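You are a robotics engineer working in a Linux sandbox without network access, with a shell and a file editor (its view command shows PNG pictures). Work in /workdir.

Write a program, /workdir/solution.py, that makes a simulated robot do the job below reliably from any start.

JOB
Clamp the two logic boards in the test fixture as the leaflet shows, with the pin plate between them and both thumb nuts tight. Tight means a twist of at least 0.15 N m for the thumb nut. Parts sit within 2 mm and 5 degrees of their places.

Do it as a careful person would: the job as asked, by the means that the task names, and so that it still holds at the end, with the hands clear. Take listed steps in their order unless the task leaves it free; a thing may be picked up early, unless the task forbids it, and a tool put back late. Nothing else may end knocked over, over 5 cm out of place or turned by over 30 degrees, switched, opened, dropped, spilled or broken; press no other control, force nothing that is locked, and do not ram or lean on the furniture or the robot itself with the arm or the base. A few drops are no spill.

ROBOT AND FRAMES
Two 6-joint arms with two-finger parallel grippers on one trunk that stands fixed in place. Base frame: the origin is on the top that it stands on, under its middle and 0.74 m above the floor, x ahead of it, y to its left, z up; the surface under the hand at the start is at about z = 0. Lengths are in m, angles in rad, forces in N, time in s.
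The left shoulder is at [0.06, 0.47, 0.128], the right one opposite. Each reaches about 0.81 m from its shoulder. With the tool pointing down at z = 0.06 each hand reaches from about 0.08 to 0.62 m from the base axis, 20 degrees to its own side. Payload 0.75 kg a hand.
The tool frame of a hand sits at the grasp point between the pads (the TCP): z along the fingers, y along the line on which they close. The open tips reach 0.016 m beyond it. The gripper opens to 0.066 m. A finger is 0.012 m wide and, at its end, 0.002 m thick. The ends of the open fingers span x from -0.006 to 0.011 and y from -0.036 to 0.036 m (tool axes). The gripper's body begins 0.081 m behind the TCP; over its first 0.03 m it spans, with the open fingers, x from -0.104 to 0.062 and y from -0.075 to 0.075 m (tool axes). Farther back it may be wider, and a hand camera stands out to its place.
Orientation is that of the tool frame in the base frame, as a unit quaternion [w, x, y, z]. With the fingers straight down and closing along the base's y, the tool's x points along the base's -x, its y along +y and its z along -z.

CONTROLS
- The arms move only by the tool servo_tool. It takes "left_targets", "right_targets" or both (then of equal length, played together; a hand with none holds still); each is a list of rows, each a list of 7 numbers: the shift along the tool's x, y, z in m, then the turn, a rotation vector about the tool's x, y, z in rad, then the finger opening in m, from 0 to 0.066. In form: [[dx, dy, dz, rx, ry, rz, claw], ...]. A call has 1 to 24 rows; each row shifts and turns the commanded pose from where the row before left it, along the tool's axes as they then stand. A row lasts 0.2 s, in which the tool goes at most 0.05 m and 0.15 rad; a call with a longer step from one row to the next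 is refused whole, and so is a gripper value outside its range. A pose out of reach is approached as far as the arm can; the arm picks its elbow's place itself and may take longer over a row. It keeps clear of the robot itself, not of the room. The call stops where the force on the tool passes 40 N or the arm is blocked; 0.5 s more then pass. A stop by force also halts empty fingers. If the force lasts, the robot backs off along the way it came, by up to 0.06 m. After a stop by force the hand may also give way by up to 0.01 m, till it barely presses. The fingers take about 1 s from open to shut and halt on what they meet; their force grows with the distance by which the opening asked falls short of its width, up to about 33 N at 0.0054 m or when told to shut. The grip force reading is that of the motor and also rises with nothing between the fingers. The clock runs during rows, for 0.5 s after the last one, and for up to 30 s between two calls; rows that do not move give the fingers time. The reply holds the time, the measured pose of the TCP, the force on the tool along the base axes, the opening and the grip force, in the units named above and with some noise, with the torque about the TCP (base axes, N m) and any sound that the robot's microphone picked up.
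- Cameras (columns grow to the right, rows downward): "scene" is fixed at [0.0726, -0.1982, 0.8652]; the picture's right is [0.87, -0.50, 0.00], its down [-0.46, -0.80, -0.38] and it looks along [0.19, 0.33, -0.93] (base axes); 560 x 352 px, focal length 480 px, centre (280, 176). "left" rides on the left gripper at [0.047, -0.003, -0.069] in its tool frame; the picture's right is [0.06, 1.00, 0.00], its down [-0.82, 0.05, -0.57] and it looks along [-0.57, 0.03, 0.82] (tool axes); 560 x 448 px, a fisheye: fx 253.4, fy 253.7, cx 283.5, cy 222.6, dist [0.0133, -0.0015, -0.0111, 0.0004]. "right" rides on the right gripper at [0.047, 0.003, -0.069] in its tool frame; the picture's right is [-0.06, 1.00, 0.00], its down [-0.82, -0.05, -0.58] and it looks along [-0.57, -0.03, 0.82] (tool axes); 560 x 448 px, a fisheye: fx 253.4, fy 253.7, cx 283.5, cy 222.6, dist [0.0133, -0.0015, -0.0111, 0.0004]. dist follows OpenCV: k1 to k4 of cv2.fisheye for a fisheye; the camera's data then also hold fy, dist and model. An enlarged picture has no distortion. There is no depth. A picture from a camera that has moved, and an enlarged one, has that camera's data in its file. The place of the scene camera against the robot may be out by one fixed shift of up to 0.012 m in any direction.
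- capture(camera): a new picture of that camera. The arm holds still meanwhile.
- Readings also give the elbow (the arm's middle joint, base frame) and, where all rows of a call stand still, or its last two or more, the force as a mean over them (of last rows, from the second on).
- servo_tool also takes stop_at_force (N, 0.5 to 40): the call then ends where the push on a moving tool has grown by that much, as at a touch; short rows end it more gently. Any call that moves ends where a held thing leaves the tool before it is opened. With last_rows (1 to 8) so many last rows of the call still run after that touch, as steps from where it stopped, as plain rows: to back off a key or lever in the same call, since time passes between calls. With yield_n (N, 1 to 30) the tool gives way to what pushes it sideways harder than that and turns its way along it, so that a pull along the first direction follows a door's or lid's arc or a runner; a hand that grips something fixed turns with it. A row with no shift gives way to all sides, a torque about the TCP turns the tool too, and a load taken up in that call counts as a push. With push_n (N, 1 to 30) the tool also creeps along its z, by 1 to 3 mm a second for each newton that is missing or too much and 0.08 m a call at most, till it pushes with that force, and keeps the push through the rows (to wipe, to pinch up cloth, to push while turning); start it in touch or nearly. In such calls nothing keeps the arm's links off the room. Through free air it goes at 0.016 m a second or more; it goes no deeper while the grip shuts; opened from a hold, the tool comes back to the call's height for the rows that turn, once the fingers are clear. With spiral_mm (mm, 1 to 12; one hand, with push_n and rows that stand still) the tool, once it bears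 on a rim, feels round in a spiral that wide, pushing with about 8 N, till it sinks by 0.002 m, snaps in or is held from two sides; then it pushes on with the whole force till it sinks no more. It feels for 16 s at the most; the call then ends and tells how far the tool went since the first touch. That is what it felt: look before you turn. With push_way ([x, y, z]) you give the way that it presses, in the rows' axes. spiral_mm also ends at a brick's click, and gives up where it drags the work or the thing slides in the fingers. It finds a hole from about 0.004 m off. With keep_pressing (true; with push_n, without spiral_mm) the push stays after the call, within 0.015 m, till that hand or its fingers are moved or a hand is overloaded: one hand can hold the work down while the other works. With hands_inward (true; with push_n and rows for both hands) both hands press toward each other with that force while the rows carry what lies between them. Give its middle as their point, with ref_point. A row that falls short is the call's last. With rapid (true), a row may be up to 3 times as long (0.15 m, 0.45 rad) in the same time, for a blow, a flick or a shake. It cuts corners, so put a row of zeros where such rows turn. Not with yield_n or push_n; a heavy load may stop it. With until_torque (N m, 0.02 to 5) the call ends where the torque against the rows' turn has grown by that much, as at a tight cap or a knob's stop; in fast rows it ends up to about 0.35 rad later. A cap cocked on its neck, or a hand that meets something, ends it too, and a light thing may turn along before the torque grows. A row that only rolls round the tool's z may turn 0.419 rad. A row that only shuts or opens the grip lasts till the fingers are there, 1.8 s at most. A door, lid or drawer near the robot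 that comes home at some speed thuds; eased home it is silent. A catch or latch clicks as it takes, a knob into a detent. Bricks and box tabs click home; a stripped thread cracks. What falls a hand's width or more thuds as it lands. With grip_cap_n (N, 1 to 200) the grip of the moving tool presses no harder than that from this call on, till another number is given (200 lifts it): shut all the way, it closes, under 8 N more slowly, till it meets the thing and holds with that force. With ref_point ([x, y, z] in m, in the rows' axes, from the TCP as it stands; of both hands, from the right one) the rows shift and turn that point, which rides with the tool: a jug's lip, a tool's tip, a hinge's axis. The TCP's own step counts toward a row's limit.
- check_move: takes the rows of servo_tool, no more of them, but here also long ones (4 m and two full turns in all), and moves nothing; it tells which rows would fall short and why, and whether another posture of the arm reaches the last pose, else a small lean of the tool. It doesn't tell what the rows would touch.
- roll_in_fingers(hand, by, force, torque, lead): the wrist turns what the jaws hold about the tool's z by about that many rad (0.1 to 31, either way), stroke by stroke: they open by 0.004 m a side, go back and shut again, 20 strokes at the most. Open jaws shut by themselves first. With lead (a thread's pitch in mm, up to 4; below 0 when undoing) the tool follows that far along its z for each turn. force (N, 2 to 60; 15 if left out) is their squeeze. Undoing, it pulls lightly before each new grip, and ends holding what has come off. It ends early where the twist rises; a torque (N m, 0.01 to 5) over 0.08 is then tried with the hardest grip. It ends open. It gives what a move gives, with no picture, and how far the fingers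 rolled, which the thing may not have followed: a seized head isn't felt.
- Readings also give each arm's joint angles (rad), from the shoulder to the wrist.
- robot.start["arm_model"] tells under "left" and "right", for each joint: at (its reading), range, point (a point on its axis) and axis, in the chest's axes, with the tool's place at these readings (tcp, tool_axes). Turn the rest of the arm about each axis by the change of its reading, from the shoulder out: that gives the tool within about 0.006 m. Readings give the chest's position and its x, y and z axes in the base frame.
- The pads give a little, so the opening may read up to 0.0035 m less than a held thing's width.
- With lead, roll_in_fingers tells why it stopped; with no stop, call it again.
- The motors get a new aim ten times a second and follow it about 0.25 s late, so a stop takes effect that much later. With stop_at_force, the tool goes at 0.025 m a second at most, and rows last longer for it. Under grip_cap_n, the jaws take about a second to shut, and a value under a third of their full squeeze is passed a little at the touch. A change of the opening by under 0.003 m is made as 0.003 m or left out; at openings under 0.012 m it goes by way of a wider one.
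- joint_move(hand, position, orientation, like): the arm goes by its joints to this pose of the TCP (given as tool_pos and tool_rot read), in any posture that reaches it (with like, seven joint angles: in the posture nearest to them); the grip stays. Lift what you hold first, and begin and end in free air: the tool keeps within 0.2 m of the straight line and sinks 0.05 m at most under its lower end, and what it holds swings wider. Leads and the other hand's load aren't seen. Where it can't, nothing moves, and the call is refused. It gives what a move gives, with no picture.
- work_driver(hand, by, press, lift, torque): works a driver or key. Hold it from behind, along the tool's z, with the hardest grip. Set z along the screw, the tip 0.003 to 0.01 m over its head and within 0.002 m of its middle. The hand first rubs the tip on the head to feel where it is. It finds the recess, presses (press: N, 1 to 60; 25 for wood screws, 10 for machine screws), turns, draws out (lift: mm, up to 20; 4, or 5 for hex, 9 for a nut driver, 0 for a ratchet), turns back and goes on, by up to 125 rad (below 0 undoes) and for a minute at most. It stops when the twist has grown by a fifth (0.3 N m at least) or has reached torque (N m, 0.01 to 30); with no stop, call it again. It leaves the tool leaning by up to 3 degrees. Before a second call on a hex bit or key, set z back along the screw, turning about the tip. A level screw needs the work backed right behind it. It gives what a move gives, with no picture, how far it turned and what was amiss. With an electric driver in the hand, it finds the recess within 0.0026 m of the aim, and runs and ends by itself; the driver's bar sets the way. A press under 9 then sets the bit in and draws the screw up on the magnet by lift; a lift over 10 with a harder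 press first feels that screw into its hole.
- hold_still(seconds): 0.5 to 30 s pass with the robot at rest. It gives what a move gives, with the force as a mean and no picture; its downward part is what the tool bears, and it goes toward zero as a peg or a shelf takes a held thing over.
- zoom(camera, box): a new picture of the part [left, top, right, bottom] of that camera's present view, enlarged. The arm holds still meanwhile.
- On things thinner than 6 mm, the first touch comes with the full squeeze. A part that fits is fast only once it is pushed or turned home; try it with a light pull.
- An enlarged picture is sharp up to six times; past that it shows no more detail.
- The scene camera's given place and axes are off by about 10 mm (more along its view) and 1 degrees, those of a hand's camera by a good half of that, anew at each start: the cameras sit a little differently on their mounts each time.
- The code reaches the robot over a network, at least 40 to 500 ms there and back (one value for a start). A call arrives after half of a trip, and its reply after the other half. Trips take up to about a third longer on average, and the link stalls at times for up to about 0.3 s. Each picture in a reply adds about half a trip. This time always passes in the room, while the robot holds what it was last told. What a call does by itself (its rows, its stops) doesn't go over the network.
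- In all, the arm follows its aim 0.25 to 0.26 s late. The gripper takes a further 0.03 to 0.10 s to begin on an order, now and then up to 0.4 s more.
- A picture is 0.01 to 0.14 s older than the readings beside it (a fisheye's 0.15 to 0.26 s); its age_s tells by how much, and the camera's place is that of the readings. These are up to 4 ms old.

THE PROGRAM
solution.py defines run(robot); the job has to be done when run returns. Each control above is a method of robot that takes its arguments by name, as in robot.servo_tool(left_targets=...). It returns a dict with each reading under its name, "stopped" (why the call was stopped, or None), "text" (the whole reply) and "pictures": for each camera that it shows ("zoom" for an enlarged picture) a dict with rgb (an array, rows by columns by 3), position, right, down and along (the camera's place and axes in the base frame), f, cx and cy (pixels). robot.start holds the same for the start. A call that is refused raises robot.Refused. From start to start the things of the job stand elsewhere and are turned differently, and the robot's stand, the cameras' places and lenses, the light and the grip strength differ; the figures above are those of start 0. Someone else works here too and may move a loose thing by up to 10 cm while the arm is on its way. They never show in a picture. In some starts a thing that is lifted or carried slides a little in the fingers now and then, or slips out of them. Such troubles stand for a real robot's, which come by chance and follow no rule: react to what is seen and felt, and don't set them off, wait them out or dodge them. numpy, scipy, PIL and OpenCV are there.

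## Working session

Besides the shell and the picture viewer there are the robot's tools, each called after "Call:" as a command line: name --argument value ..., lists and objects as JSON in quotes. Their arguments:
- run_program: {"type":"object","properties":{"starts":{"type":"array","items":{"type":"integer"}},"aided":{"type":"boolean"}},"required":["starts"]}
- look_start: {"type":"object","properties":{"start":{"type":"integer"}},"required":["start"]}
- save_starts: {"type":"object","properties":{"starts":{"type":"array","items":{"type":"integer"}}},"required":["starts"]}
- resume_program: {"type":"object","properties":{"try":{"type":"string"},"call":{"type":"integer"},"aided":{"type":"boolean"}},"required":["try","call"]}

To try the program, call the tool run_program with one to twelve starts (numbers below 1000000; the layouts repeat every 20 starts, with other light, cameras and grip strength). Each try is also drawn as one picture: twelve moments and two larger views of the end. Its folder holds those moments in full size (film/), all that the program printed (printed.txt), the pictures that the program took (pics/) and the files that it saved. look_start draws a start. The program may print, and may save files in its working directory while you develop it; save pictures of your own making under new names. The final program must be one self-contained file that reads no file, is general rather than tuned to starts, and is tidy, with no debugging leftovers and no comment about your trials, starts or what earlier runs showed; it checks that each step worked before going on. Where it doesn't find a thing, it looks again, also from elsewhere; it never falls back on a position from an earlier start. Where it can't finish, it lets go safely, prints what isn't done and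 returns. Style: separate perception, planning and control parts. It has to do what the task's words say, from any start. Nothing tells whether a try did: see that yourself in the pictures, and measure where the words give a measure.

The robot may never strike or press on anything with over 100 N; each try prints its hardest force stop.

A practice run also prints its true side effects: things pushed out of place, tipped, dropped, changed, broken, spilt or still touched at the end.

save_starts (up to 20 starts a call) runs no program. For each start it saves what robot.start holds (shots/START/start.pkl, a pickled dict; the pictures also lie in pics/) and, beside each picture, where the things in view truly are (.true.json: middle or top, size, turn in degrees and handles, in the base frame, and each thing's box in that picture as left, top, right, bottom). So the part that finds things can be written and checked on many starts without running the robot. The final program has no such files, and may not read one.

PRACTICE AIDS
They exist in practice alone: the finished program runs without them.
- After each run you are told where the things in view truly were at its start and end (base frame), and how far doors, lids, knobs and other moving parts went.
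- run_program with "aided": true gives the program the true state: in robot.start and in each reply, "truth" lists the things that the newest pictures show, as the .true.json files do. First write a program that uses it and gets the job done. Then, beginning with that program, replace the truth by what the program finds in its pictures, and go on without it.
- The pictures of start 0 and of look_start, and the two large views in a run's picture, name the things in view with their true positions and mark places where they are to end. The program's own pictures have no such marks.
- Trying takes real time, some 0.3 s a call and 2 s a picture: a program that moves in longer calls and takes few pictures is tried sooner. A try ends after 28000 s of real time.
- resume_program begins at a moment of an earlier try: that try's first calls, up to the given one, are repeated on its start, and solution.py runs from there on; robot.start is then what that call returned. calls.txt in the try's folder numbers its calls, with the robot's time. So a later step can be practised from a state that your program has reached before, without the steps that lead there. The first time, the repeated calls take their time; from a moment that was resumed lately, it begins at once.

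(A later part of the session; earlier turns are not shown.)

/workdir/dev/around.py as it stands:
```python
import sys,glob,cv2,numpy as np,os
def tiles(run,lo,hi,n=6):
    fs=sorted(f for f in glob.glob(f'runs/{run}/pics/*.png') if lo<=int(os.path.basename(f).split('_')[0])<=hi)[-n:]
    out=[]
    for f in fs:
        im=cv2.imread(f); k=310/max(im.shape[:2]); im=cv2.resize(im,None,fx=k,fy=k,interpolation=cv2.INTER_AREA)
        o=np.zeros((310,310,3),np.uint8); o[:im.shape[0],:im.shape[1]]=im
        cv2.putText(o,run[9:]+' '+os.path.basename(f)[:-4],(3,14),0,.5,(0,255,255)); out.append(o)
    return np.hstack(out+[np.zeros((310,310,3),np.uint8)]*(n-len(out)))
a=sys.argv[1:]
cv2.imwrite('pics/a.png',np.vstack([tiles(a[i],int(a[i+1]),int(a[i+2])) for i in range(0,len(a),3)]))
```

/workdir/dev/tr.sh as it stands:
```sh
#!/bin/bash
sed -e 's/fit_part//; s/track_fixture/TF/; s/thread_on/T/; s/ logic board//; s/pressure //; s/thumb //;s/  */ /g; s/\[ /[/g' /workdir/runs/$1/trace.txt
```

View /workdir/runs/049_start8/film.png

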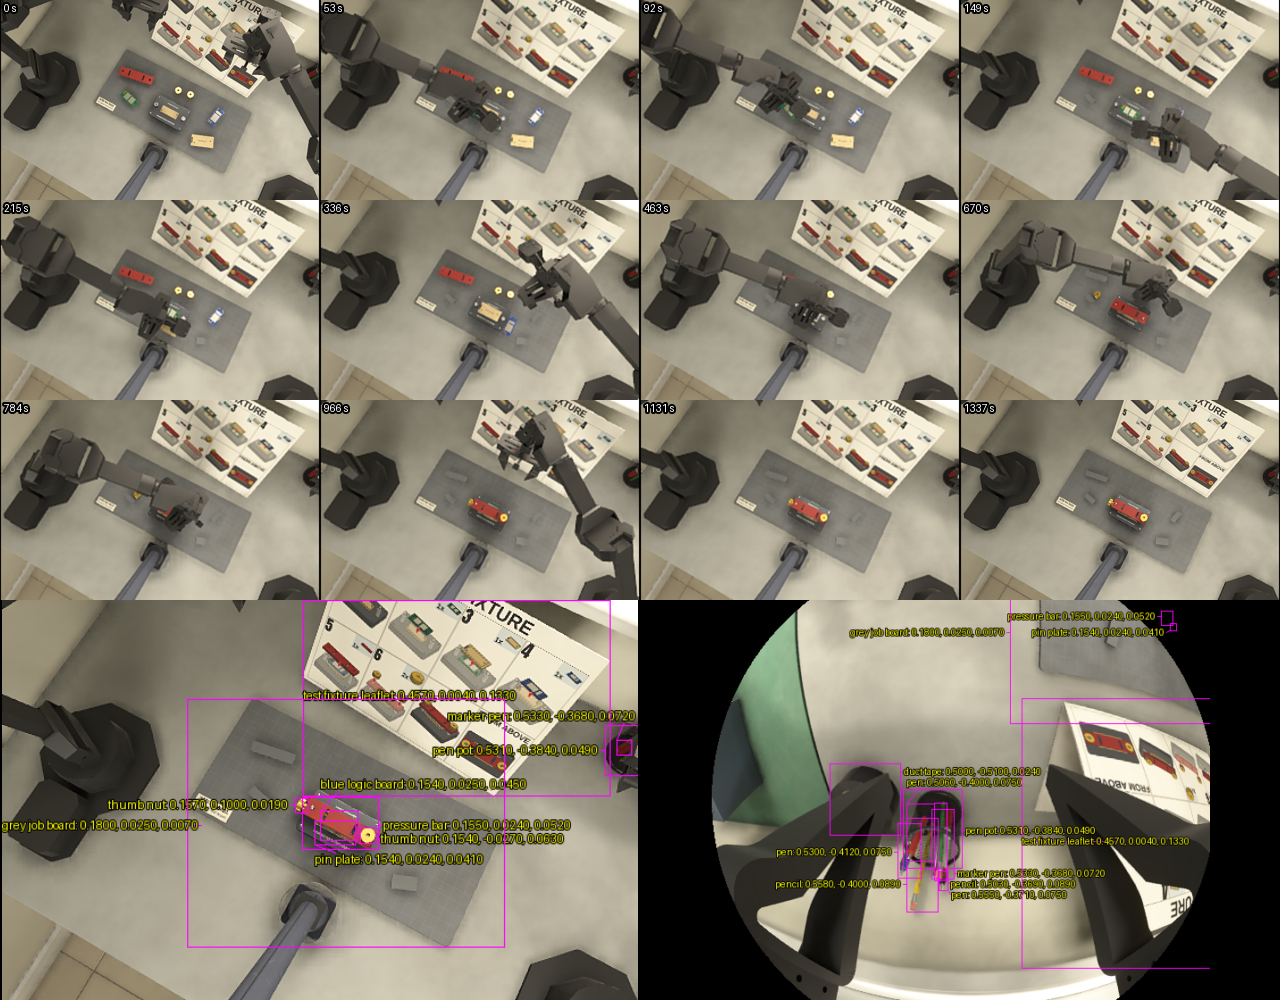

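```bash
cd /workdir && dev/tr.sh 049_start18 | grep -n -E "INJECT|PRINT" | tail -15; dev/tr.sh 049_start18 | awk '/INJECT nut/{f=1} f' | cut -c1-200 | head -120
```

```text
558:INJECT nut 20 0 0 54
568:PRINT nut: INJECTED at 20 0 0
808:PRINT nut: lost sight of the thumb nut
834:PRINT nut: lost sight of the thumb nut
848:PRINT nut: something is in the way
861:PRINT nut: something is in the way
886:PRINT nut: lost sight of the thumb nut
899:PRINT nut: something is in the way
938:PRINT nut: it sits badly in the fingers
970:PRINT nut: there was no room for the fingers
1008:PRINT nut: it sits badly in the fingers
1043:PRINT nut: there was no room for the fingers
1068:PRINT nut: lost sight of the thumb nut
1081:PRINT nut: something is in the way
1082:PRINT Gave up: the nut would not go on. Not done: thumb nut
INJECT nut 20 0 0 54
[518] r travel/rise step [0. 0. 63.6] miss [-0.1 0.6 -0.2] F [0.8 0.7 -1.6] p -3.7 w 24.7
[519] r travel step [-89.6 -35.8 0.2] miss [-0.3 0.4 -0.6] F [0.9 3.7 0.5] p -1.6 w 24.7
[520] r travel step [0.3 -0.4 -15.5] miss [0.9 -0.5 0.2] F [-0.5 0.9 1.3] p 0.0 w 24.7
[521] r lower step [-0.9 0.4 -4.1] miss [0.6 -0.1 0.3] F [-0.1 -0.1 1.1] p -0.2 w 24.7
[522] r lower step [-0.6 0.2 -4.4] miss [0.9 0.3 1. ] F [0.9 -1.4 4.1] p 2.8 w 24.7
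[523] r opening (0.034,) -> 34.3 g 0.1 F [0.4 -1.5 0.1]
[524] hold_still {'seconds': 1} -> [] [[0.3403, 0.3302, 0.2511], [-0.3, -1.1, 0.1], [-0.01, -0.03, 0.02], 0.066, [0.445, -0.124, 0.0, 1.635, 0.028, 1.672, 0.452]] 841.7
[525] r lift step [0. 0. 40.] miss [-0.8 -0.8 0.5] F [-0.3 1. -1.2] p -2.5 w 34.6
[526] r opening (0,) -> 0.0 g 21.4 F [0.6 2.4 0.6]
PRINT nut: INJECTED at 20 0 0
[528] r approach/use/travel step [173.5 -283.6 131.5] miss [-0.5 -1.3 -0.1] F [-1.7 -0.4 -2.2] p -3.5 w 0.0
[529] l approach/travel step [-81.8 -272.3 -146.5] miss [-0.3 0.4 -0.6] F [-1.1 3. -1. ] p 0.0 w 66.0
 #143 pic140@530 approach/identify/find_part: nut [-0.3 0.2 7.1 1.9 -9.5 0. ] n=122 share=0.85
[531] l approach/travel step [4.5 -5.7 0.6] miss [0.5 -0. -0.9] F [-0.7 0.6 -0.4] p 0.6 w 66.0
 #144 pic141@532 approach/identify/find_part: nut [2.2 2.1 -7.9 4.7 -3.2 -0.9] n=127 share=0.88
[533] l take/reach/settle step [-1.3 4.7 -54.9] miss [0.8 1.1 -0.8] F [0.8 -0.8 1.2] p 0.0 w 38.0
 #145 pic142@534 take/follow: nut [-1.8 4.1 11.9 4.4 4.4 0. ] n=130 share=0.77
 -- nut in fixture [-28.7 107.7 -0.6] tilt [-0.3 -1.2] | in hand [2.8 1.1 38.9]
[535] l take/straddle/lower step [0.3 -2.4 -3.4] miss [-0.2 -0.2 -0.2] F [-2. 2.5 -0.6] p -1.8 w 38.0
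[536] l take/straddle/lower step [0.3 0.2 -3.3] miss [0.5 0.1 -0.3] F [0. 0.7 1. ] p -0.2 w 38.0
[537] l take/straddle/lower step [-0.5 -0.2 -3.2] miss [-0.2 0.2 -0.6] F [-0.8 0.3 0.9] p -0.3 w 38.0
[538] l take/straddle/lower step [0.3 -0.2 -2.9] miss [-0. 0.2 -0.6] F [-0.1 0.1 0.4] p -0.8 w 38.0
[539] l take/straddle/lower step [0.1 -0.2 -2.8] miss [0.4 -0.4 -1.1] F [-0.7 -0.7 0.3] p -0.9 w 38.0
[540] l take/straddle/settle step [-0.3 0.4 -1.9] miss [0.1 -0.3 0.5] F [-0.2 -1.7 -1. ] p -2.2 w 38.0
[541] l opening (0,) -> 23.9 g 26.5 F [-0.9 1.6 -0.3]
[542] l take/lift step [0. 0. 15.] miss [0.2 -0.4 0.1] F [0.6 -0.7 -2.3] p -3.5 w 23.9
 #146 pic143@543 take/follow: nut [0. 0. -0.6 -0.1 0.3 -0. ] n=106 share=0.91
 -- nut in fixture [-28.2 107.9 13.9] tilt [0. -1.2] | in hand [0.1 0. 19.6]
[544] l T/travel/rise step [0. 0. 61.5] miss [-0.1 -0.2 -0.1] F [0.5 -0.9 -1.1] p -2.3 w 23.9
[547] l T/travel step [-106.9 25.3 12.3] miss [-0.1 0.1 1.1] F [1. -0.5 -1.1] p -2.3 w 23.9
 #147 pic144@548 T/sight/follow: nut [-0.2 0.1 0.6 -0.5 0.3 -0. ] n=94 share=0.81
 #148 pic145@549 T/sight:TF [0.1 -1.1 -0.2 0. 0. -0.2] n=112 share=1.00
 == nut in fixture [-52. 0.9 89.5] tilt [-0. -0.5] yaw -136.8 | fixture [153.6 27.6 8.4] -90.9 lean [0.4 -2.8 0.1] | in hand [0.3 -0.1 19. ]
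[550] l T/reach/settle step [-0.8 -0. -28.4] miss [-0.3 0.5 -0.8] F [-0.4 -0.6 0.1] p 0.0 w 23.9
[551] l T/reach/settle step [0.3 -0.5 0.8] miss [-0.5 0.9 -0.5] F [-0.9 1.6 -0.8] p -0.9 w 23.9
[552] l T/reach/settle step [0.5 -0.9 0. ] miss [0.6 0.4 -0.1] F [-0.4 0.5 -0.7] p -0.8 w 23.9
[553] l T/reach/settle step [-0.6 -0.4 0. ] miss [-0.7 0.4 0.4] F [-0.4 0.7 -0.2] p -0.3 w 23.9
[554] l T/reach/settle step [0.7 -0.4 0. ] miss [-0.8 0.7 0.1] F [0.2 -0.4 0.5] p 0.4 w 23.9
[555] l T/reach/settle step [0.8 -0.7 0. ] miss [0.3 0.8 0.3] F [0. 0.5 -0.5] p -0.6 w 23.9
[556] l T/reach/settle step [-0.3 -0.8 0. ] miss [0.5 0.3 0.5] F [-0.2 2.5 -1.2] p -1.3 w 23.9
 #149 pic146@557 T/sight/follow: nut [0.1 -0. -0. -0.1 -0.5 -0. ] n=112 share=0.97
 #150 pic147@558 T/sight:TF [-0.3 0.3 0.1 0.1 -0. 0.4] n=90 share=1.00
 == nut in fixture [-52.2 0.5 61.6] tilt [0.6 0.4] yaw -136.9 | fixture [153.8 27.9 8.6] -90.5 lean [0.4 -2.7 0.1] | in hand [0.2 -0. 19. ]
[559] l T step [-0.6 0. -7.5] miss [0. -0.2 0.6] F [-0.1 1.4 5.7] p 5.6 w 23.9
 #151 pic148@560 T/sight/follow: nut [0.2 -0.5 -0.4 0.3 0.3 0. ] n=113 share=0.97
 #152 pic149@561 T/sight:TF [0.1 0.1 -0.3 0. 0. -0.1] n=90 share=1.00
 == nut in fixture [-52.4 0. 54.6] tilt [-0.3 0.1] yaw -136.6 | fixture [153.9 27.8 8.3] -90.5 lean [0.4 -2.7 0.1] | in hand [-0.4 -0. 19.5]
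[562] l run/run/run_down roll 1.30 -> q6 -1.26 twist 0.011 pos [154.1 80.3 81.9] F [-0.3 0.7 8.8] w 23.9
[563] l run/run/run_down roll 1.30 -> q6 0.04 twist -0.003 pos [154.5 80.7 81.9] F [1.1 1.7 6.5] w 23.9
[564] l run/run/run_down roll 1.30 -> q6 1.33 twist 0.044 pos [155. 80.5 81.6] F [-0.6 2. 2.7] w 23.9
[565] l run/run/run_down roll 1.27 -> q6 2.61 twist 0.024 pos [154.9 80.1 81.2] F [-1.3 2.5 5.2] w 23.9
[566] l opening (0.04000000000000001,) -> 39.8 g 0.0 F [-1. -0.5 -0.9]
[567] l run/run_down/regrip roll -5.21 -> q6 -2.60 twist 0.038 pos [155.1 79.7 81.6] F [-1. 0.2 0. ] w 39.8
 #153 pic150@568 run_down/regrip/follow: nut [-0.1 0.2 -0.7 -0. 0.5 -0. ] n=150 share=0.89
 -- nut in fixture [-52.2 -0. 53.9] tilt [-0.4 -0.4] | in hand [-0.3 0.8 19.4]
[569] l run_down/regrip/reach/settle step [-0.7 0.3 -0.8] miss [0.4 -0.4 -1.2] F [-1.2 2.8 -1.2] p -1.3 w 39.8
[570] l opening (0,) -> 23.9 g 26.8 F [0. 1.2 -0.1]
[571] l run/run/run_down roll 1.30 -> q6 -1.31 twist 0.007 pos [153.8 79.9 79.6] F [-1.1 3.5 -0.1] w 23.9
[572] l run/run/run_down roll 1.30 -> q6 -0.01 twist 0.041 pos [154.1 80.7 79.3] F [0.3 0.7 -0.3] w 23.9
[573] l run/run/run_down roll 1.30 -> q6 1.29 twist -0.006 pos [155. 80.3 79.2] F [0.3 -0.4 0.8] w 23.9
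[574] l run/run/run_down roll 1.30 -> q6 2.59 twist -0.005 pos [155.2 79.8 78.8] F [0.4 -2.8 0.8] w 23.9
[575] l opening (0.04000000000000001,) -> 40.0 g 0.1 F [-0.2 0.4 -0.2]
[576] l run/run_down/regrip roll -5.19 -> q6 -2.59 twist 0.003 pos [155.6 79.5 79.1] F [0.7 -2.5 -0.6] w 40.0
 #154 pic151@577 run_down/regrip/follow: nut [-0.2 -0.4 -0.8 0.3 0.1 -0. ] n=149 share=0.89
 -- nut in fixture [-52.4 0.4 53.1] tilt [-0.2 0.1] | in hand [-0.4 1. 17.7]
[578] l run_down/regrip/reach/settle step [-0.8 0.7 0.9] miss [0.2 -1. 1.7] F [1. -3. -0.6] p -0.7 w 40.0
[579] l run_down/regrip/reach/settle step [-0.2 1. -1.7] miss [-0.3 -0.3 0.3] F [-0.8 0.8 0.2] p 0.1 w 40.0
[580] l opening (0,) -> 24.2 g 26.4 F [-0.4 0.4 -0.4]
[581] l run/run/run_down roll 1.30 -> q6 -1.30 twist -0.004 pos [154.8 80. 79.6] F [-0.4 -0.1 0. ] w 24.2
[582] l run/run/run_down roll 1.30 -> q6 -0.01 twist 0.008 pos [154.6 79.9 79.3] F [1. -0.2 0.4] w 24.2
[583] l run/run/run_down roll 1.30 -> q6 1.30 twist 0.048 pos [154.2 80. 79.1] F [-1. 0.1 -0.1] w 24.2
[584] l run/run/run_down roll 1.30 -> q6 2.60 twist 0.030 pos [154.3 80.4 78.9] F [-0.6 0.6 -0.1] w 24.2
[585] l opening (0.04000000000000001,) -> 40.3 g 0.0 F [-0.6 0.5 -0.3]
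[586] l run/run_down/regrip roll -5.20 -> q6 -2.60 twist 0.023 pos [153.7 80.4 79.4] F [-0.2 0. 0.1] w 40.3
 #155 pic152@587 run_down/regrip/follow: nut [0.3 0.5 -0.8 0.5 0.2 0. ] n=152 share=0.90
 -- nut in fixture [-52.2 -0.2 52.3] tilt [-0.5 0.2] | in hand [0.2 -0.6 18.9]
[588] l opening (0,) -> 24.4 g 27.2 F [0.8 -1.7 -0.3]
[589] l run/run/run_down roll 0.26 -> q6 -2.34 twist -0.009 pos [154.4 80.1 79.4] F [1.6 -2.2 -1.1] w 24.4
[590] l run/run/run_down roll 0.26 -> q6 -2.08 twist 0.019 pos [154.4 80.1 79.3] F [-0.7 -1.5 -0.8] w 24.4
[591] l run/run/run_down roll 0.26 -> q6 -1.82 twist 0.072 pos [154.4 80.1 79.3] F [0.2 -0.8 -0.4] w 24.4
[592] l run/run/run_down roll 0.26 -> q6 -1.56 twist 0.021 pos [154.4 80.1 79.3] F [0.4 0.4 -0.1] w 24.4
[593] l run/run/run_down roll 0.26 -> q6 -1.31 twist 0.024 pos [154.3 80.2 79.2] F [0.3 -0.4 0.7] w 24.4
[594] l run/run/run_down roll 0.26 -> q6 -1.04 twist 0.012 pos [154.3 80.2 79.2] F [-0.8 0. -0.8] w 24.4
[595] l run/run/run_down roll 0.26 -> q6 -0.78 twist 0.025 pos [154.3 80.2 79.2] F [0.3 0.4 -0.5] w 24.4
[596] l run/run/run_down roll 0.26 -> q6 -0.52 twist 0.035 pos [154.4 80.3 79.1] F [0.5 0.1 0.2] w 24.4
[597] l run/run/run_down roll 0.26 -> q6 -0.26 twist 0.040 pos [154.4 80.3 79.1] F [1. -2.2 -0.5] w 24.4
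[598] l run/run/run_down roll 0.26 -> q6 -0.00 twist 0.042 pos [154.4 80.3 79. ] F [0.1 -1. 0. ] w 24.4
[599] l run/run/run_down roll 0.26 -> q6 0.26 twist 0.018 pos [154.4 80.4 79. ] F [-0.2 -0.9 -0.5] w 24.4
[600] l run/run/run_down roll 0.26 -> q6 0.52 twist 0.031 pos [154.5 80.4 78.9] F [0. -1.3 -0.1] w 24.4
[601] l run/run/run_down roll 0.26 -> q6 0.78 twist 0.038 pos [154.5 80.4 78.9] F [0. -1. -0.3] w 24.4
[602] l run/run/run_down roll 0.26 -> q6 1.04 twist 0.061 pos [154.5 80.4 78.9] F [0.6 -1.6 -0.1] w 24.4
[603] l run/run/run_down roll 0.26 -> q6 1.30 twist 0.045 pos [154.8 80.4 78.8] F [0.7 -1.9 -0.8] w 24.4
[604] l run/run/run_down roll 0.26 -> q6 1.56 twist 0.071 pos [154.8 80.4 78.8] F [0.5 -1.7 -1.7] w 24.4
[605] l run/run/run_down roll 0.26 -> q6 1.82 twist 0.056 pos [154.9 80.3 78.7] F [0.5 -2.5 0.2] w 24.4
[606] l run/run/run_down roll 0.26 -> q6 2.08 twist -0.002 pos [154.9 80.3 78.7] F [0.5 -3.6 0.8] w 24.4
[607] l run/run/run_down roll 0.26 -> q6 2.34 twist 0.002 pos [154.8 80.3 78.7] F [0. -2.1 0.7] w 24.4
[608] l run/run/run_down roll 0.26 -> q6 2.60 twist 0.025 pos [154.8 80.3 78.6] F [0.3 -1.3 -0.1] w 24.4
[609] l opening (0.04000000000000001,) -> 40.3 g 0.0 F [-0.6 0.2 -0.1]
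[610] l run/run_down/regrip roll -5.20 -> q6 -2.59 twist -0.022 pos [155. 79.4 78.9] F [0.9 -0.4 -0.6] w 40.3
 #156 pic153@611 run_down/regrip/follow: nut [-0.2 -0.5 -0.7 0.4 0.3 -0. ] n=150 share=0.89
 -- nut in fixture [-52.5 0.3 51.6] tilt [-0.5 0.1] | in hand [-0.8 0.6 19.1]
[612] l run_down/regrip/reach/settle step [-0.3 0.8 0. ] miss [-0.1 -0.8 0. ] F [-0.2 0.4 0. ] p -0.1 w 40.3
[613] l opening (0,) -> 24.4 g 26.7 F [-0.6 1. -0.2]
[614] l run/run/run_down roll 0.26 -> q6 -2.33 twist 0.011 pos [154.4 79.7 78.9] F [-1.9 1.8 1.7] w 24.4
[615] l run/run/run_down roll 0.26 -> q6 -2.08 twist 0.028 pos [154.3 79.8 78.8] F [-1.1 1. 2.2] w 24.4
[616] l run/run/run_down roll 0.26 -> q6 -1.81 twist 0.059 pos [154.3 79.8 78.8] F [-0.2 1.3 0.8] w 24.4
[617] l run/run/run_down roll 0.26 -> q6 -1.55 twist 0.031 pos [154.2 79.9 78.8] F [-0.3 0.3 1.7] w 24.4
[618] l run/run/run_down roll 0.26 -> q6 -1.29 twist 0.047 pos [154.2 80. 78.7] F [-0.4 -0.3 0.4] w 24.4
[619] l run/run/run_down roll 0.26 -> q6 -1.04 twist 0.022 pos [154.2 80.2 78.7] F [0.1 0.7 0.7] w 24.4
[620] l run/run/run_down roll 0.26 -> q6 -0.78 twist 0.078 pos [154.1 80.5 78.7] F [-0.2 1.1 0.2] w 24.4
[621] l run/run/run_down roll 0.26 -> q6 -0.52 twist 0.027 pos [154.2 80.5 78.6] F [-0.5 2.2 -0.2] w 24.4
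[622] l run/run/run_down roll 0.26 -> q6 -0.26 twist 0.037 pos [154.3 80.6 78.6] F [-0.8 1. -0.4] w 24.4
[623] l run/run/run_down roll 0.26 -> q6 0.01 twist 0.032 pos [154.4 80.6 78.6] F [-1.1 0.5 0.1] w 24.4
[624] l run/run/run_down roll 0.26 -> q6 0.26 twist 0.065 pos [154.6 80.7 78.5] F [0. 1.1 0. ] w 24.4
[625] l run/run/run_down roll 0.26 -> q6 0.52 twist 0.035 pos [154.7 80.6 78.5] F [-0.8 -0.3 -0.8] w 24.4
[626] l run/run/run_down roll 0.26 -> q6 0.78 twist 0.049 pos [154.8 80.6 78.4] F [-0.1 0.7 -0.2] w 24.4
[627] l run/run/run_down roll 0.26 -> q6 1.04 twist 0.034 pos [154.9 80.5 78.4] F [0.7 -0.1 0. ] w 24.4
[628] l run/run/run_down roll 0.26 -> q6 1.31 twist 0.026 pos [155. 80.5 78.4] F [-0.3 -2.2 -0.2] w 24.4
[629] l run/run/run_down roll 0.26 -> q6 1.57 twist 0.021 pos [155. 80.4 78.3] F [0.7 -1.6 0.2] w 24.4
```

```bash
cd /workdir && dev/tr.sh 049_start18 | sed -n '770,1085p' | grep -v -E "lower step|settle step|travel" | cut -c1-170
```

```text
 #162 pic159@717 tighten/regrip/follow: nut [0. -0.7 0.2 0.5 0.7 0. ] n=150 share=0.89
 -- nut in fixture [-52.6 0.9 49. ] tilt [-0.8 -0.1] | in hand [-3.1 -0.5 19.7]
[719] l opening (0,) -> 24.4 g 26.9 F [-0.8 3.4 0.2]
[720] l run/run/tighten roll 0.05 -> q6 -2.59 twist 0.211 pos [155.1 81.3 75.2] F [-0.8 -0.4 0. ] w 24.7
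[721] l run/run/tighten roll 0.05 -> q6 -2.53 twist 0.200 pos [155.1 81. 75.2] F [-0.1 -0.2 -0.4] w 24.7
[722] l run/run/tighten roll 0.05 -> q6 -2.47 twist 0.236 pos [155.2 81.3 75.2] F [-0.2 0.8 -0.3] w 24.7
[723] l run/run/tighten roll 0.05 -> q6 -2.42 twist 0.219 pos [155.2 81.5 75.3] F [-0.2 1.2 0.1] w 24.4
[724] l run/run/tighten roll 0.05 -> q6 -2.37 twist 0.133 pos [155.2 81.5 75.3] F [-0.3 -1.5 -0.1] w 24.2
[725] l run/run/tighten roll 0.05 -> q6 -2.31 twist 0.012 pos [154.9 81. 75.2] F [-1. -1.4 0.7] w 24.2
[726] l run/run/tighten roll 0.05 -> q6 -2.28 twist 0.201 pos [154.9 80.9 75.2] F [-0.4 -1.1 -0.1] w 23.9
[727] l run/run/tighten roll 0.05 -> q6 -2.23 twist 0.218 pos [155.1 81.1 75.2] F [-1.4 0. -0.6] w 23.9
[728] l run/run/tighten roll 0.05 -> q6 -2.19 twist 0.288 pos [155.1 81. 75.3] F [-1.8 1.2 0.5] w 23.9
[729] l opening (0.038000000000000006,) -> 38.0 g 0.2 F [0.3 0.3 0.7]
[730] l draw_back/lift step [0. 0. 25.] miss [-0.3 1.7 -0.4] F [0.8 -0.4 -1.7] p -1.8 w 38.0
 #163 pic162@734 approach/search/identify/find_part: nut [-1.1 1.3 1.6 6.6 10.2 9.6] n=113 share=0.67
 #164 pic163@737 approach/identify/find_part: nut [-1.2 -3. -18.4 9.4 -2.4 -0.1] n=137 share=0.82
 #165 pic164@739 approach/identify/find_part: nut [-0.1 2.1 -0.2 11.9 -0.3 -0. ] n=141 share=0.84
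 #166 pic165@741 take/follow: nut [-0.4 -0.1 2.8 -2.1 3.9 -0.6] n=136 share=0.81
 -- nut in fixture [98.5 1.3 -5.1] tilt [-7.8 2.9] | in hand [-0.7 0.5 44.8]
[750] r opening (0.029,) -> 28.9 g 0.0 F [-1. -2.2 0.4]
[752] r opening (0,) -> 24.4 g 27.0 F [-0.3 -0.6 -0.1]
[753] r take/lift step [0. 0. 15.] miss [-0.4 -0.5 -1.7] F [0. 0. -2.8] p -2.4 w 24.4
 #167 pic166@754 take/follow: nut [-3.8 0.9 -5.4 -0. -9.1 -0.1] n=78 share=0.57
PRINT nut: lost sight of the thumb nut
[760] r opening (0.0342,) -> 34.3 g 0.0 F [1.1 0.2 0. ]
[761] r run/run/let_go/rise step [0. 0. 78.3] miss [0. -0.1 0.1] F [0.5 0.5 -0.7] p -1.4 w 34.3
 #168 pic167@763 approach/identify/find_part: nut [1.5 -0.6 -1.7 -4.3 -9.3 -0. ] n=136 share=0.81
 #169 pic168@765 take/follow: nut [-0.7 -0.2 1.6 -0.1 1.4 0.2] n=133 share=0.79
 -- nut in fixture [100.7 2.4 -5.4] tilt [-8.6 1.9] | in hand [-0.4 -0.3 45.5]
[774] r opening (0.029,) -> 28.9 g 0.1 F [-0.8 -0.7 -0.3]
[776] r opening (0,) -> 24.2 g 26.9 F [1.1 1.3 3.3]
[777] r take/lift step [0. 0. 15.] miss [-0.4 -1.7 -1.7] F [0.9 -0.3 -1.8] p -1.9 w 24.2
 #170 pic169@778 take/follow: nut [-0.6 0.1 0.4 -1.4 4.2 0.2] n=66 share=0.55
PRINT nut: lost sight of the thumb nut
[784] r opening (0.0342,) -> 34.3 g 0.0 F [1.6 1.7 -0.1]
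[785] r run/run/let_go/rise step [0. 0. 77.6] miss [0.2 -0.5 0.7] F [0.6 -0.4 -1.4] p -2.5 w 34.3
 #171 pic170@789 approach/identify/find_part: nut [2.1 0.3 1.7 0.7 -7.9 0. ] n=133 share=0.79
PRINT nut: something is in the way
[793] l run/run/let_go/rise step [0. 0. 52.] miss [0.6 0.1 -0.8] F [-0.1 0. -1.6] p -4.1 w 38.0
 #172 pic172@796 approach/search/identify/find_part: nut [8.1 -0.7 14.1 0.4 -12. -14.4] n=111 share=0.66
 #173 pic173@799 approach/identify/find_part: nut [-1.7 4.5 -30.7 -8.2 -2.1 0.2] n=132 share=0.86
 #174 pic174@803 approach/identify/find_part: nut [-1.8 -1.6 4.7 -4.7 5.2 -0. ] n=132 share=0.79
PRINT nut: something is in the way
[807] l run/run/let_go/rise step [0. 0. 51.4] miss [1.1 -0.2 -3.3] F [0.7 -0.9 -1.4] p -3.9 w 38.0
 #175 pic177@811 approach/search/identify/find_part: nut [-5.6 2.8 10.2 6.6 10.2 14.2] n=115 share=0.68
 #176 pic178@814 approach/identify/find_part: nut [-1.7 -4.1 -26.7 8.1 -2.8 -0. ] n=136 share=0.81
 #177 pic179@816 approach/identify/find_part: nut [2.3 -1.8 0.4 -6.2 -9.7 -0. ] n=141 share=0.84
 #178 pic180@818 take/follow: nut [-0.6 0.7 1.8 -0.9 3.5 -0. ] n=133 share=0.79
 -- nut in fixture [99.6 2.5 -5.2] tilt [-7.8 2.5] | in hand [0.6 0.1 44.6]
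[827] r opening (0.029,) -> 28.9 g 0.1 F [-0.1 -1.9 -0.8]
[829] r opening (0,) -> 23.9 g 26.6 F [0.5 -1.4 0.8]
[830] r take/lift step [0. 0. 15.] miss [-0.1 -0.3 -1.2] F [-0.4 0.7 -2.1] p -2.4 w 23.9
 #179 pic181@831 take/follow: nut [1.5 0.1 0.9 -0.6 -2.4 0. ] n=67 share=0.57
PRINT nut: lost sight of the thumb nut
[837] r opening (0.0339,) -> 34.1 g 0.0 F [0.6 1.5 -0.1]
[838] r run/run/let_go/rise step [0. 0. 78.4] miss [0. 0.5 -0.3] F [0. -0.7 -1.2] p -2.0 w 34.1
 #180 pic182@842 approach/identify/find_part: nut [2.2 0.9 2.1 2.7 -6.9 -0. ] n=131 share=0.78
PRINT nut: something is in the way
[845] l run/run/let_go/rise step [0. 0. 51.3] miss [0.8 -0.5 -1.6] F [0.8 -0.8 -2. ] p -4.5 w 38.0
 #181 pic184@848 approach/search/identify/find_part: nut [-16.8 -5.5 -33.3 -8.2 -25.6 0. ] n=53 share=0.32
 #182 pic185@849 approach/search/identify/find_part: nut [-18.4 10.9 -37.1 2.6 -25.2 0. ] n=57 share=0.38
 #183 pic186@850 approach/search/identify/find_part: nut [-8.9 -2.9 16.3 -1.9 11.9 10.4] n=109 share=0.65
 #184 pic187@851 approach/search/identify/find_part: nut [-53.7 8.3 67.7 -0.4 16.3 -0. ] n=112 share=0.67
 #185 pic188@852 approach/search/identify/find_part: nut [-19.3 10.7 -38.4 1.4 -25.2 -0.1] n=56 share=0.33
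 #186 pic190@855 approach/search/identify/find_part: nut [-43.2 50.5 -73. -6.1 -9.3 4.2] n=113 share=0.67
 #187 pic191@856 approach/search/identify/find_part: nut [40.1 -13.7 -44.5 -24.4 9.4 -2.7] n=66 share=0.39
 #188 pic192@857 approach/search/identify/find_part: nut [-18.7 -11.1 45.4 0.9 0.8 -0.1] n=133 share=0.79
 #189 pic193@858 approach/search/identify/find_part: nut [-33.9 -17.7 -38.1 4.6 -14.2 0.8] n=82 share=0.49
 #190 pic196@863 approach/search/identify/find_part: nut [47.1 -16.4 -69.3 -24. -8. -1.4] n=87 share=0.52
 #191 pic197@864 approach/search/identify/find_part: nut [1.3 1.4 1.8 4.9 -10.2 8. ] n=132 share=0.79
 #192 pic198@867 approach/identify/find_part: nut [0.1 3.4 -17.9 -9.7 1.5 -0. ] n=145 share=0.86
 #193 pic199@869 approach/identify/find_part: nut [2.6 -0.4 -0.4 -1.4 -11.4 0. ] n=143 share=0.85
 #194 pic200@871 take/follow: nut [0.3 0.4 2.6 3.2 -0.5 -0. ] n=135 share=0.80
 -- nut in fixture [100.5 2. -4.9] tilt [-8.1 1.4] | in hand [-0. 0.1 44.6]
[880] r opening (0.029,) -> 28.9 g 0.0 F [0.3 -0.8 -0.4]
[882] r opening (0,) -> 23.9 g 27.2 F [0.3 -1.8 0.8]
[883] r take/lift step [0. 0. 15.] miss [-0.6 0.3 -1. ] F [-0.8 -0.1 -1.8] p -1.5 w 23.9
 #195 pic201@884 take/follow: nut [0.4 4. -4.8 -9.3 2.2 0.1] n=77 share=0.60
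 -- nut in fixture [97.2 6.3 3.7] tilt [-16.8 4.3] | in hand [-4.4 -0.4 25.6]
PRINT nut: it sits badly in the fingers
[890] r opening (0.0339,) -> 33.8 g 0.0 F [0.1 0.4 -0.3]
[891] r run/run/let_go/rise step [0. 0. 74.7] miss [0.1 -0.1 0.7] F [0. -0.5 -1.8] p -2.2 w 33.8
 #196 pic202@895 approach/identify/find_part: nut [-2. 0.7 2.2 2. 7. -0. ] n=140 share=0.83
 #197 pic203@897 take/follow: nut [0.4 -2. 2.5 -1.5 -1.1 -0.1] n=134 share=0.80
 -- nut in fixture [102.5 9.3 -3.6] tilt [-5. 5.2] | in hand [-0.6 -1.7 42.9]
[900] l opening (0.029,) -> 29.1 g 0.0 F [-0.2 1.6 -0.7]
WAY len 26 open 12 cost 0.9 [-8.6 -4.9 -1.2] near [array([-51.3, -41.6])]
[904] l take/make_room/rise step [0. 0. 65.6] miss [1.2 -0.5 3.2] F [-0.4 -0.2 -0.8] p -3.3 w 29.1
[905] l opening (0.012,) -> 12.2 g 0.0 F [1.1 -5. 0.7]
[915] l take/make_room/lift step [0. 0. 25.] miss [-9.6 -6.1 6.2] F [-0.2 -1.1 -0.4] p -0.7 w 12.2
PRINT nut: there was no room for the fingers
[916] l run/run/let_go/rise step [0. 0. 47.9] miss [-11.2 -5.9 7.2] F [1.1 -0.4 -1.1] p -1.4 w 12.2
 #198 pic206@921 approach/search/identify/find_part: nut [-20.2 32.6 -59.3 3.1 -27.2 -0.7] n=71 share=0.43
 #199 pic207@922 approach/search/identify/find_part: nut [-11.3 0.5 -17.2 -2.3 -0. 0. ] n=108 share=0.64
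 #200 pic208@923 approach/search/identify/find_part: nut [-39.9 3.3 50.5 0.5 8.6 0.1] n=107 share=0.64
 #201 pic209@924 approach/search/identify/find_part: nut [-14.7 13.1 -35.2 -2.3 -25.8 0.2] n=56 share=0.33
 #202 pic211@927 approach/search/identify/find_part: nut [-58. 37.8 -74.5 -4.2 -10.1 -1.6] n=114 share=0.68
 #203 pic212@928 approach/search/identify/find_part: nut [-35. 25.3 -46.3 19.9 -16.1 -3.5] n=69 share=0.41
 #204 pic213@929 approach/search/identify/find_part: nut [-4. 0.2 -2.2 -1.4 3.3 -0.1] n=98 share=0.58
 #205 pic214@930 approach/search/identify/find_part: nut [-19.3 -8.8 44.9 1.3 0.4 0. ] n=133 share=0.79
 #206 pic216@933 approach/search/identify/find_part: nut [8.5 2.7 -3.2 0.5 -0.5 0.1] n=79 share=0.62
 #207 pic218@936 approach/search/identify/find_part: nut [1.8 0.7 2.7 -0.8 -11.9 10.9] n=113 share=0.67
 #208 pic219@940 approach/identify/find_part: nut [0. -9.6 -33.7 2.5 3.4 0.3] n=132 share=0.79
 #209 pic220@943 approach/identify/find_part: nut [5.9 -4.3 15.2 -5.7 -8.5 0. ] n=141 share=0.84
 #210 pic221@945 take/follow: nut [0.2 -0.4 0.6 2.4 -0.1 0. ] n=132 share=0.79
 -- nut in fixture [115.2 -13.7 -6. ] tilt [-3.4 7.5] | in hand [0.1 -1. 45.5]
[954] r opening (0.029,) -> 29.4 g 1.1 F [0.4 -1.3 2.4]
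[956] r opening (0,) -> 24.4 g 27.1 F [0.2 -1.7 2.6]
[957] r take/lift step [0. 0. 15.] miss [-0.7 0.1 -0.2] F [0.6 0.8 -2.2] p -1.9 w 24.4
 #211 pic222@958 take/follow: nut [2.7 3.5 -4.6 -7.3 6.1 1.4] n=83 share=0.63
 -- nut in fixture [113.8 -10.9 3.6] tilt [-7.9 15.8] | in hand [-3.7 -0.5 26.6]
PRINT nut: it sits badly in the fingers
[965] r opening (0.0344,) -> 32.8 g 0.1 F [-0.4 -9.8 5. ]
[966] r run/run/let_go/rise step [0. 0. 73.] miss [0.3 -0.1 1.6] F [0.1 -0.4 -2.4] p -3.1 w 34.3
 #212 pic223@970 approach/identify/find_part: nut [1.6 -0.6 1.6 -2.1 -6.4 -0. ] n=136 share=0.81
 #213 pic224@972 approach/identify/find_part: nut [1.7 -0.8 1.2 -3.5 -6.6 0. ] n=146 share=0.87
 #214 pic225@974 take/follow: nut [0.2 0.2 1.9 -0.3 -1. 0.2] n=133 share=0.79
 -- nut in fixture [101.1 6. -3.6] tilt [-5.6 4.6] | in hand [-1.8 -0.9 44.2]
[977] l opening (0.029,) -> 29.1 g 0.0 F [-1. 0. -0.9]
WAY len 26 open 12 cost 7.4 [5. 8.6 1.2] near [array([-30.3, -56.9])]
[980] l take/make_room/rise step [0. 0. 65.] miss [-0.2 -2.3 2.5] F [0.5 -1.5 -1.4] p 0.0 w 29.1
[981] l opening (0.012,) -> 12.2 g 0.0 F [-0.2 2.6 -0.5]
[992] l take/make_room/lift step [0. 0. 25.] miss [16.4 1.1 12.6] F [0.4 -1. -1. ] p -2.7 w 12.2
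PRINT nut: there was no room for the fingers
[993] l run/run/let_go/rise step [0. 0. 41.4] miss [16.2 2.7 12.8] F [0.5 -0.3 -1.1] p -2.8 w 12.2
 #215 pic227@997 approach/search/identify/find_part: nut [-4.3 1.8 7.1 3.1 12. -14.7] n=122 share=0.73
 #216 pic228@1000 approach/identify/find_part: nut [-2. -3.1 -24.9 10.4 -0.6 -0.2] n=139 share=0.83
 #217 pic229@1002 approach/identify/find_part: nut [-0.1 2.9 1.6 11.9 -0.7 -0. ] n=139 share=0.83
 #218 pic230@1004 take/follow: nut [-0.8 0.4 1.9 -1.3 4.2 -0. ] n=135 share=0.80
 -- nut in fixture [94.5 11.5 -5.3] tilt [-7.5 2.4] | in hand [-0.3 0.7 45.2]
[1013] r opening (0.029,) -> 29.4 g 0.7 F [0.9 0.9 3.4]
[1015] r opening (0,) -> 24.7 g 27.3 F [-0.2 -0.9 -0.2]
[1016] r take/lift step [0. 0. 15.] miss [0.1 -0.1 -1.7] F [0.2 -0.6 -2.8] p -3.1 w 24.7
 #219 pic231@1017 take/follow: nut [-4.1 0.9 -4.9 0.7 -9.8 0. ] n=83 share=0.60
PRINT nut: lost sight of the thumb nut
[1023] r opening (0.0347,) -> 34.6 g 0.0 F [0.2 1.1 -1. ]
[1024] r run/run/let_go/rise step [0. 0. 79.2] miss [0.3 -0.1 -0.1] F [0. 0.9 -1.9] p -2.8 w 34.6
 #220 pic232@1028 approach/identify/find_part: nut [1.6 -1.5 2.1 -5.4 -5.5 0. ] n=133 share=0.79
PRINT nut: something is in the way
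PRINT Gave up: the nut would not go on. Not done: thumb nut
[1031] l run/run/clear_hands/let_go/rise step [0. 0. 49.2] miss [0.3 -0.1 -1.6] F [0.3 0.2 -2. ] p -4.5 w 37.7
```

```bash
cd /workdir && python3 dev/around.py 049_start18 740 800 049_start18 800 860 049_start18 860 940 049_start18 940 1040
```

```text
(no output)
```

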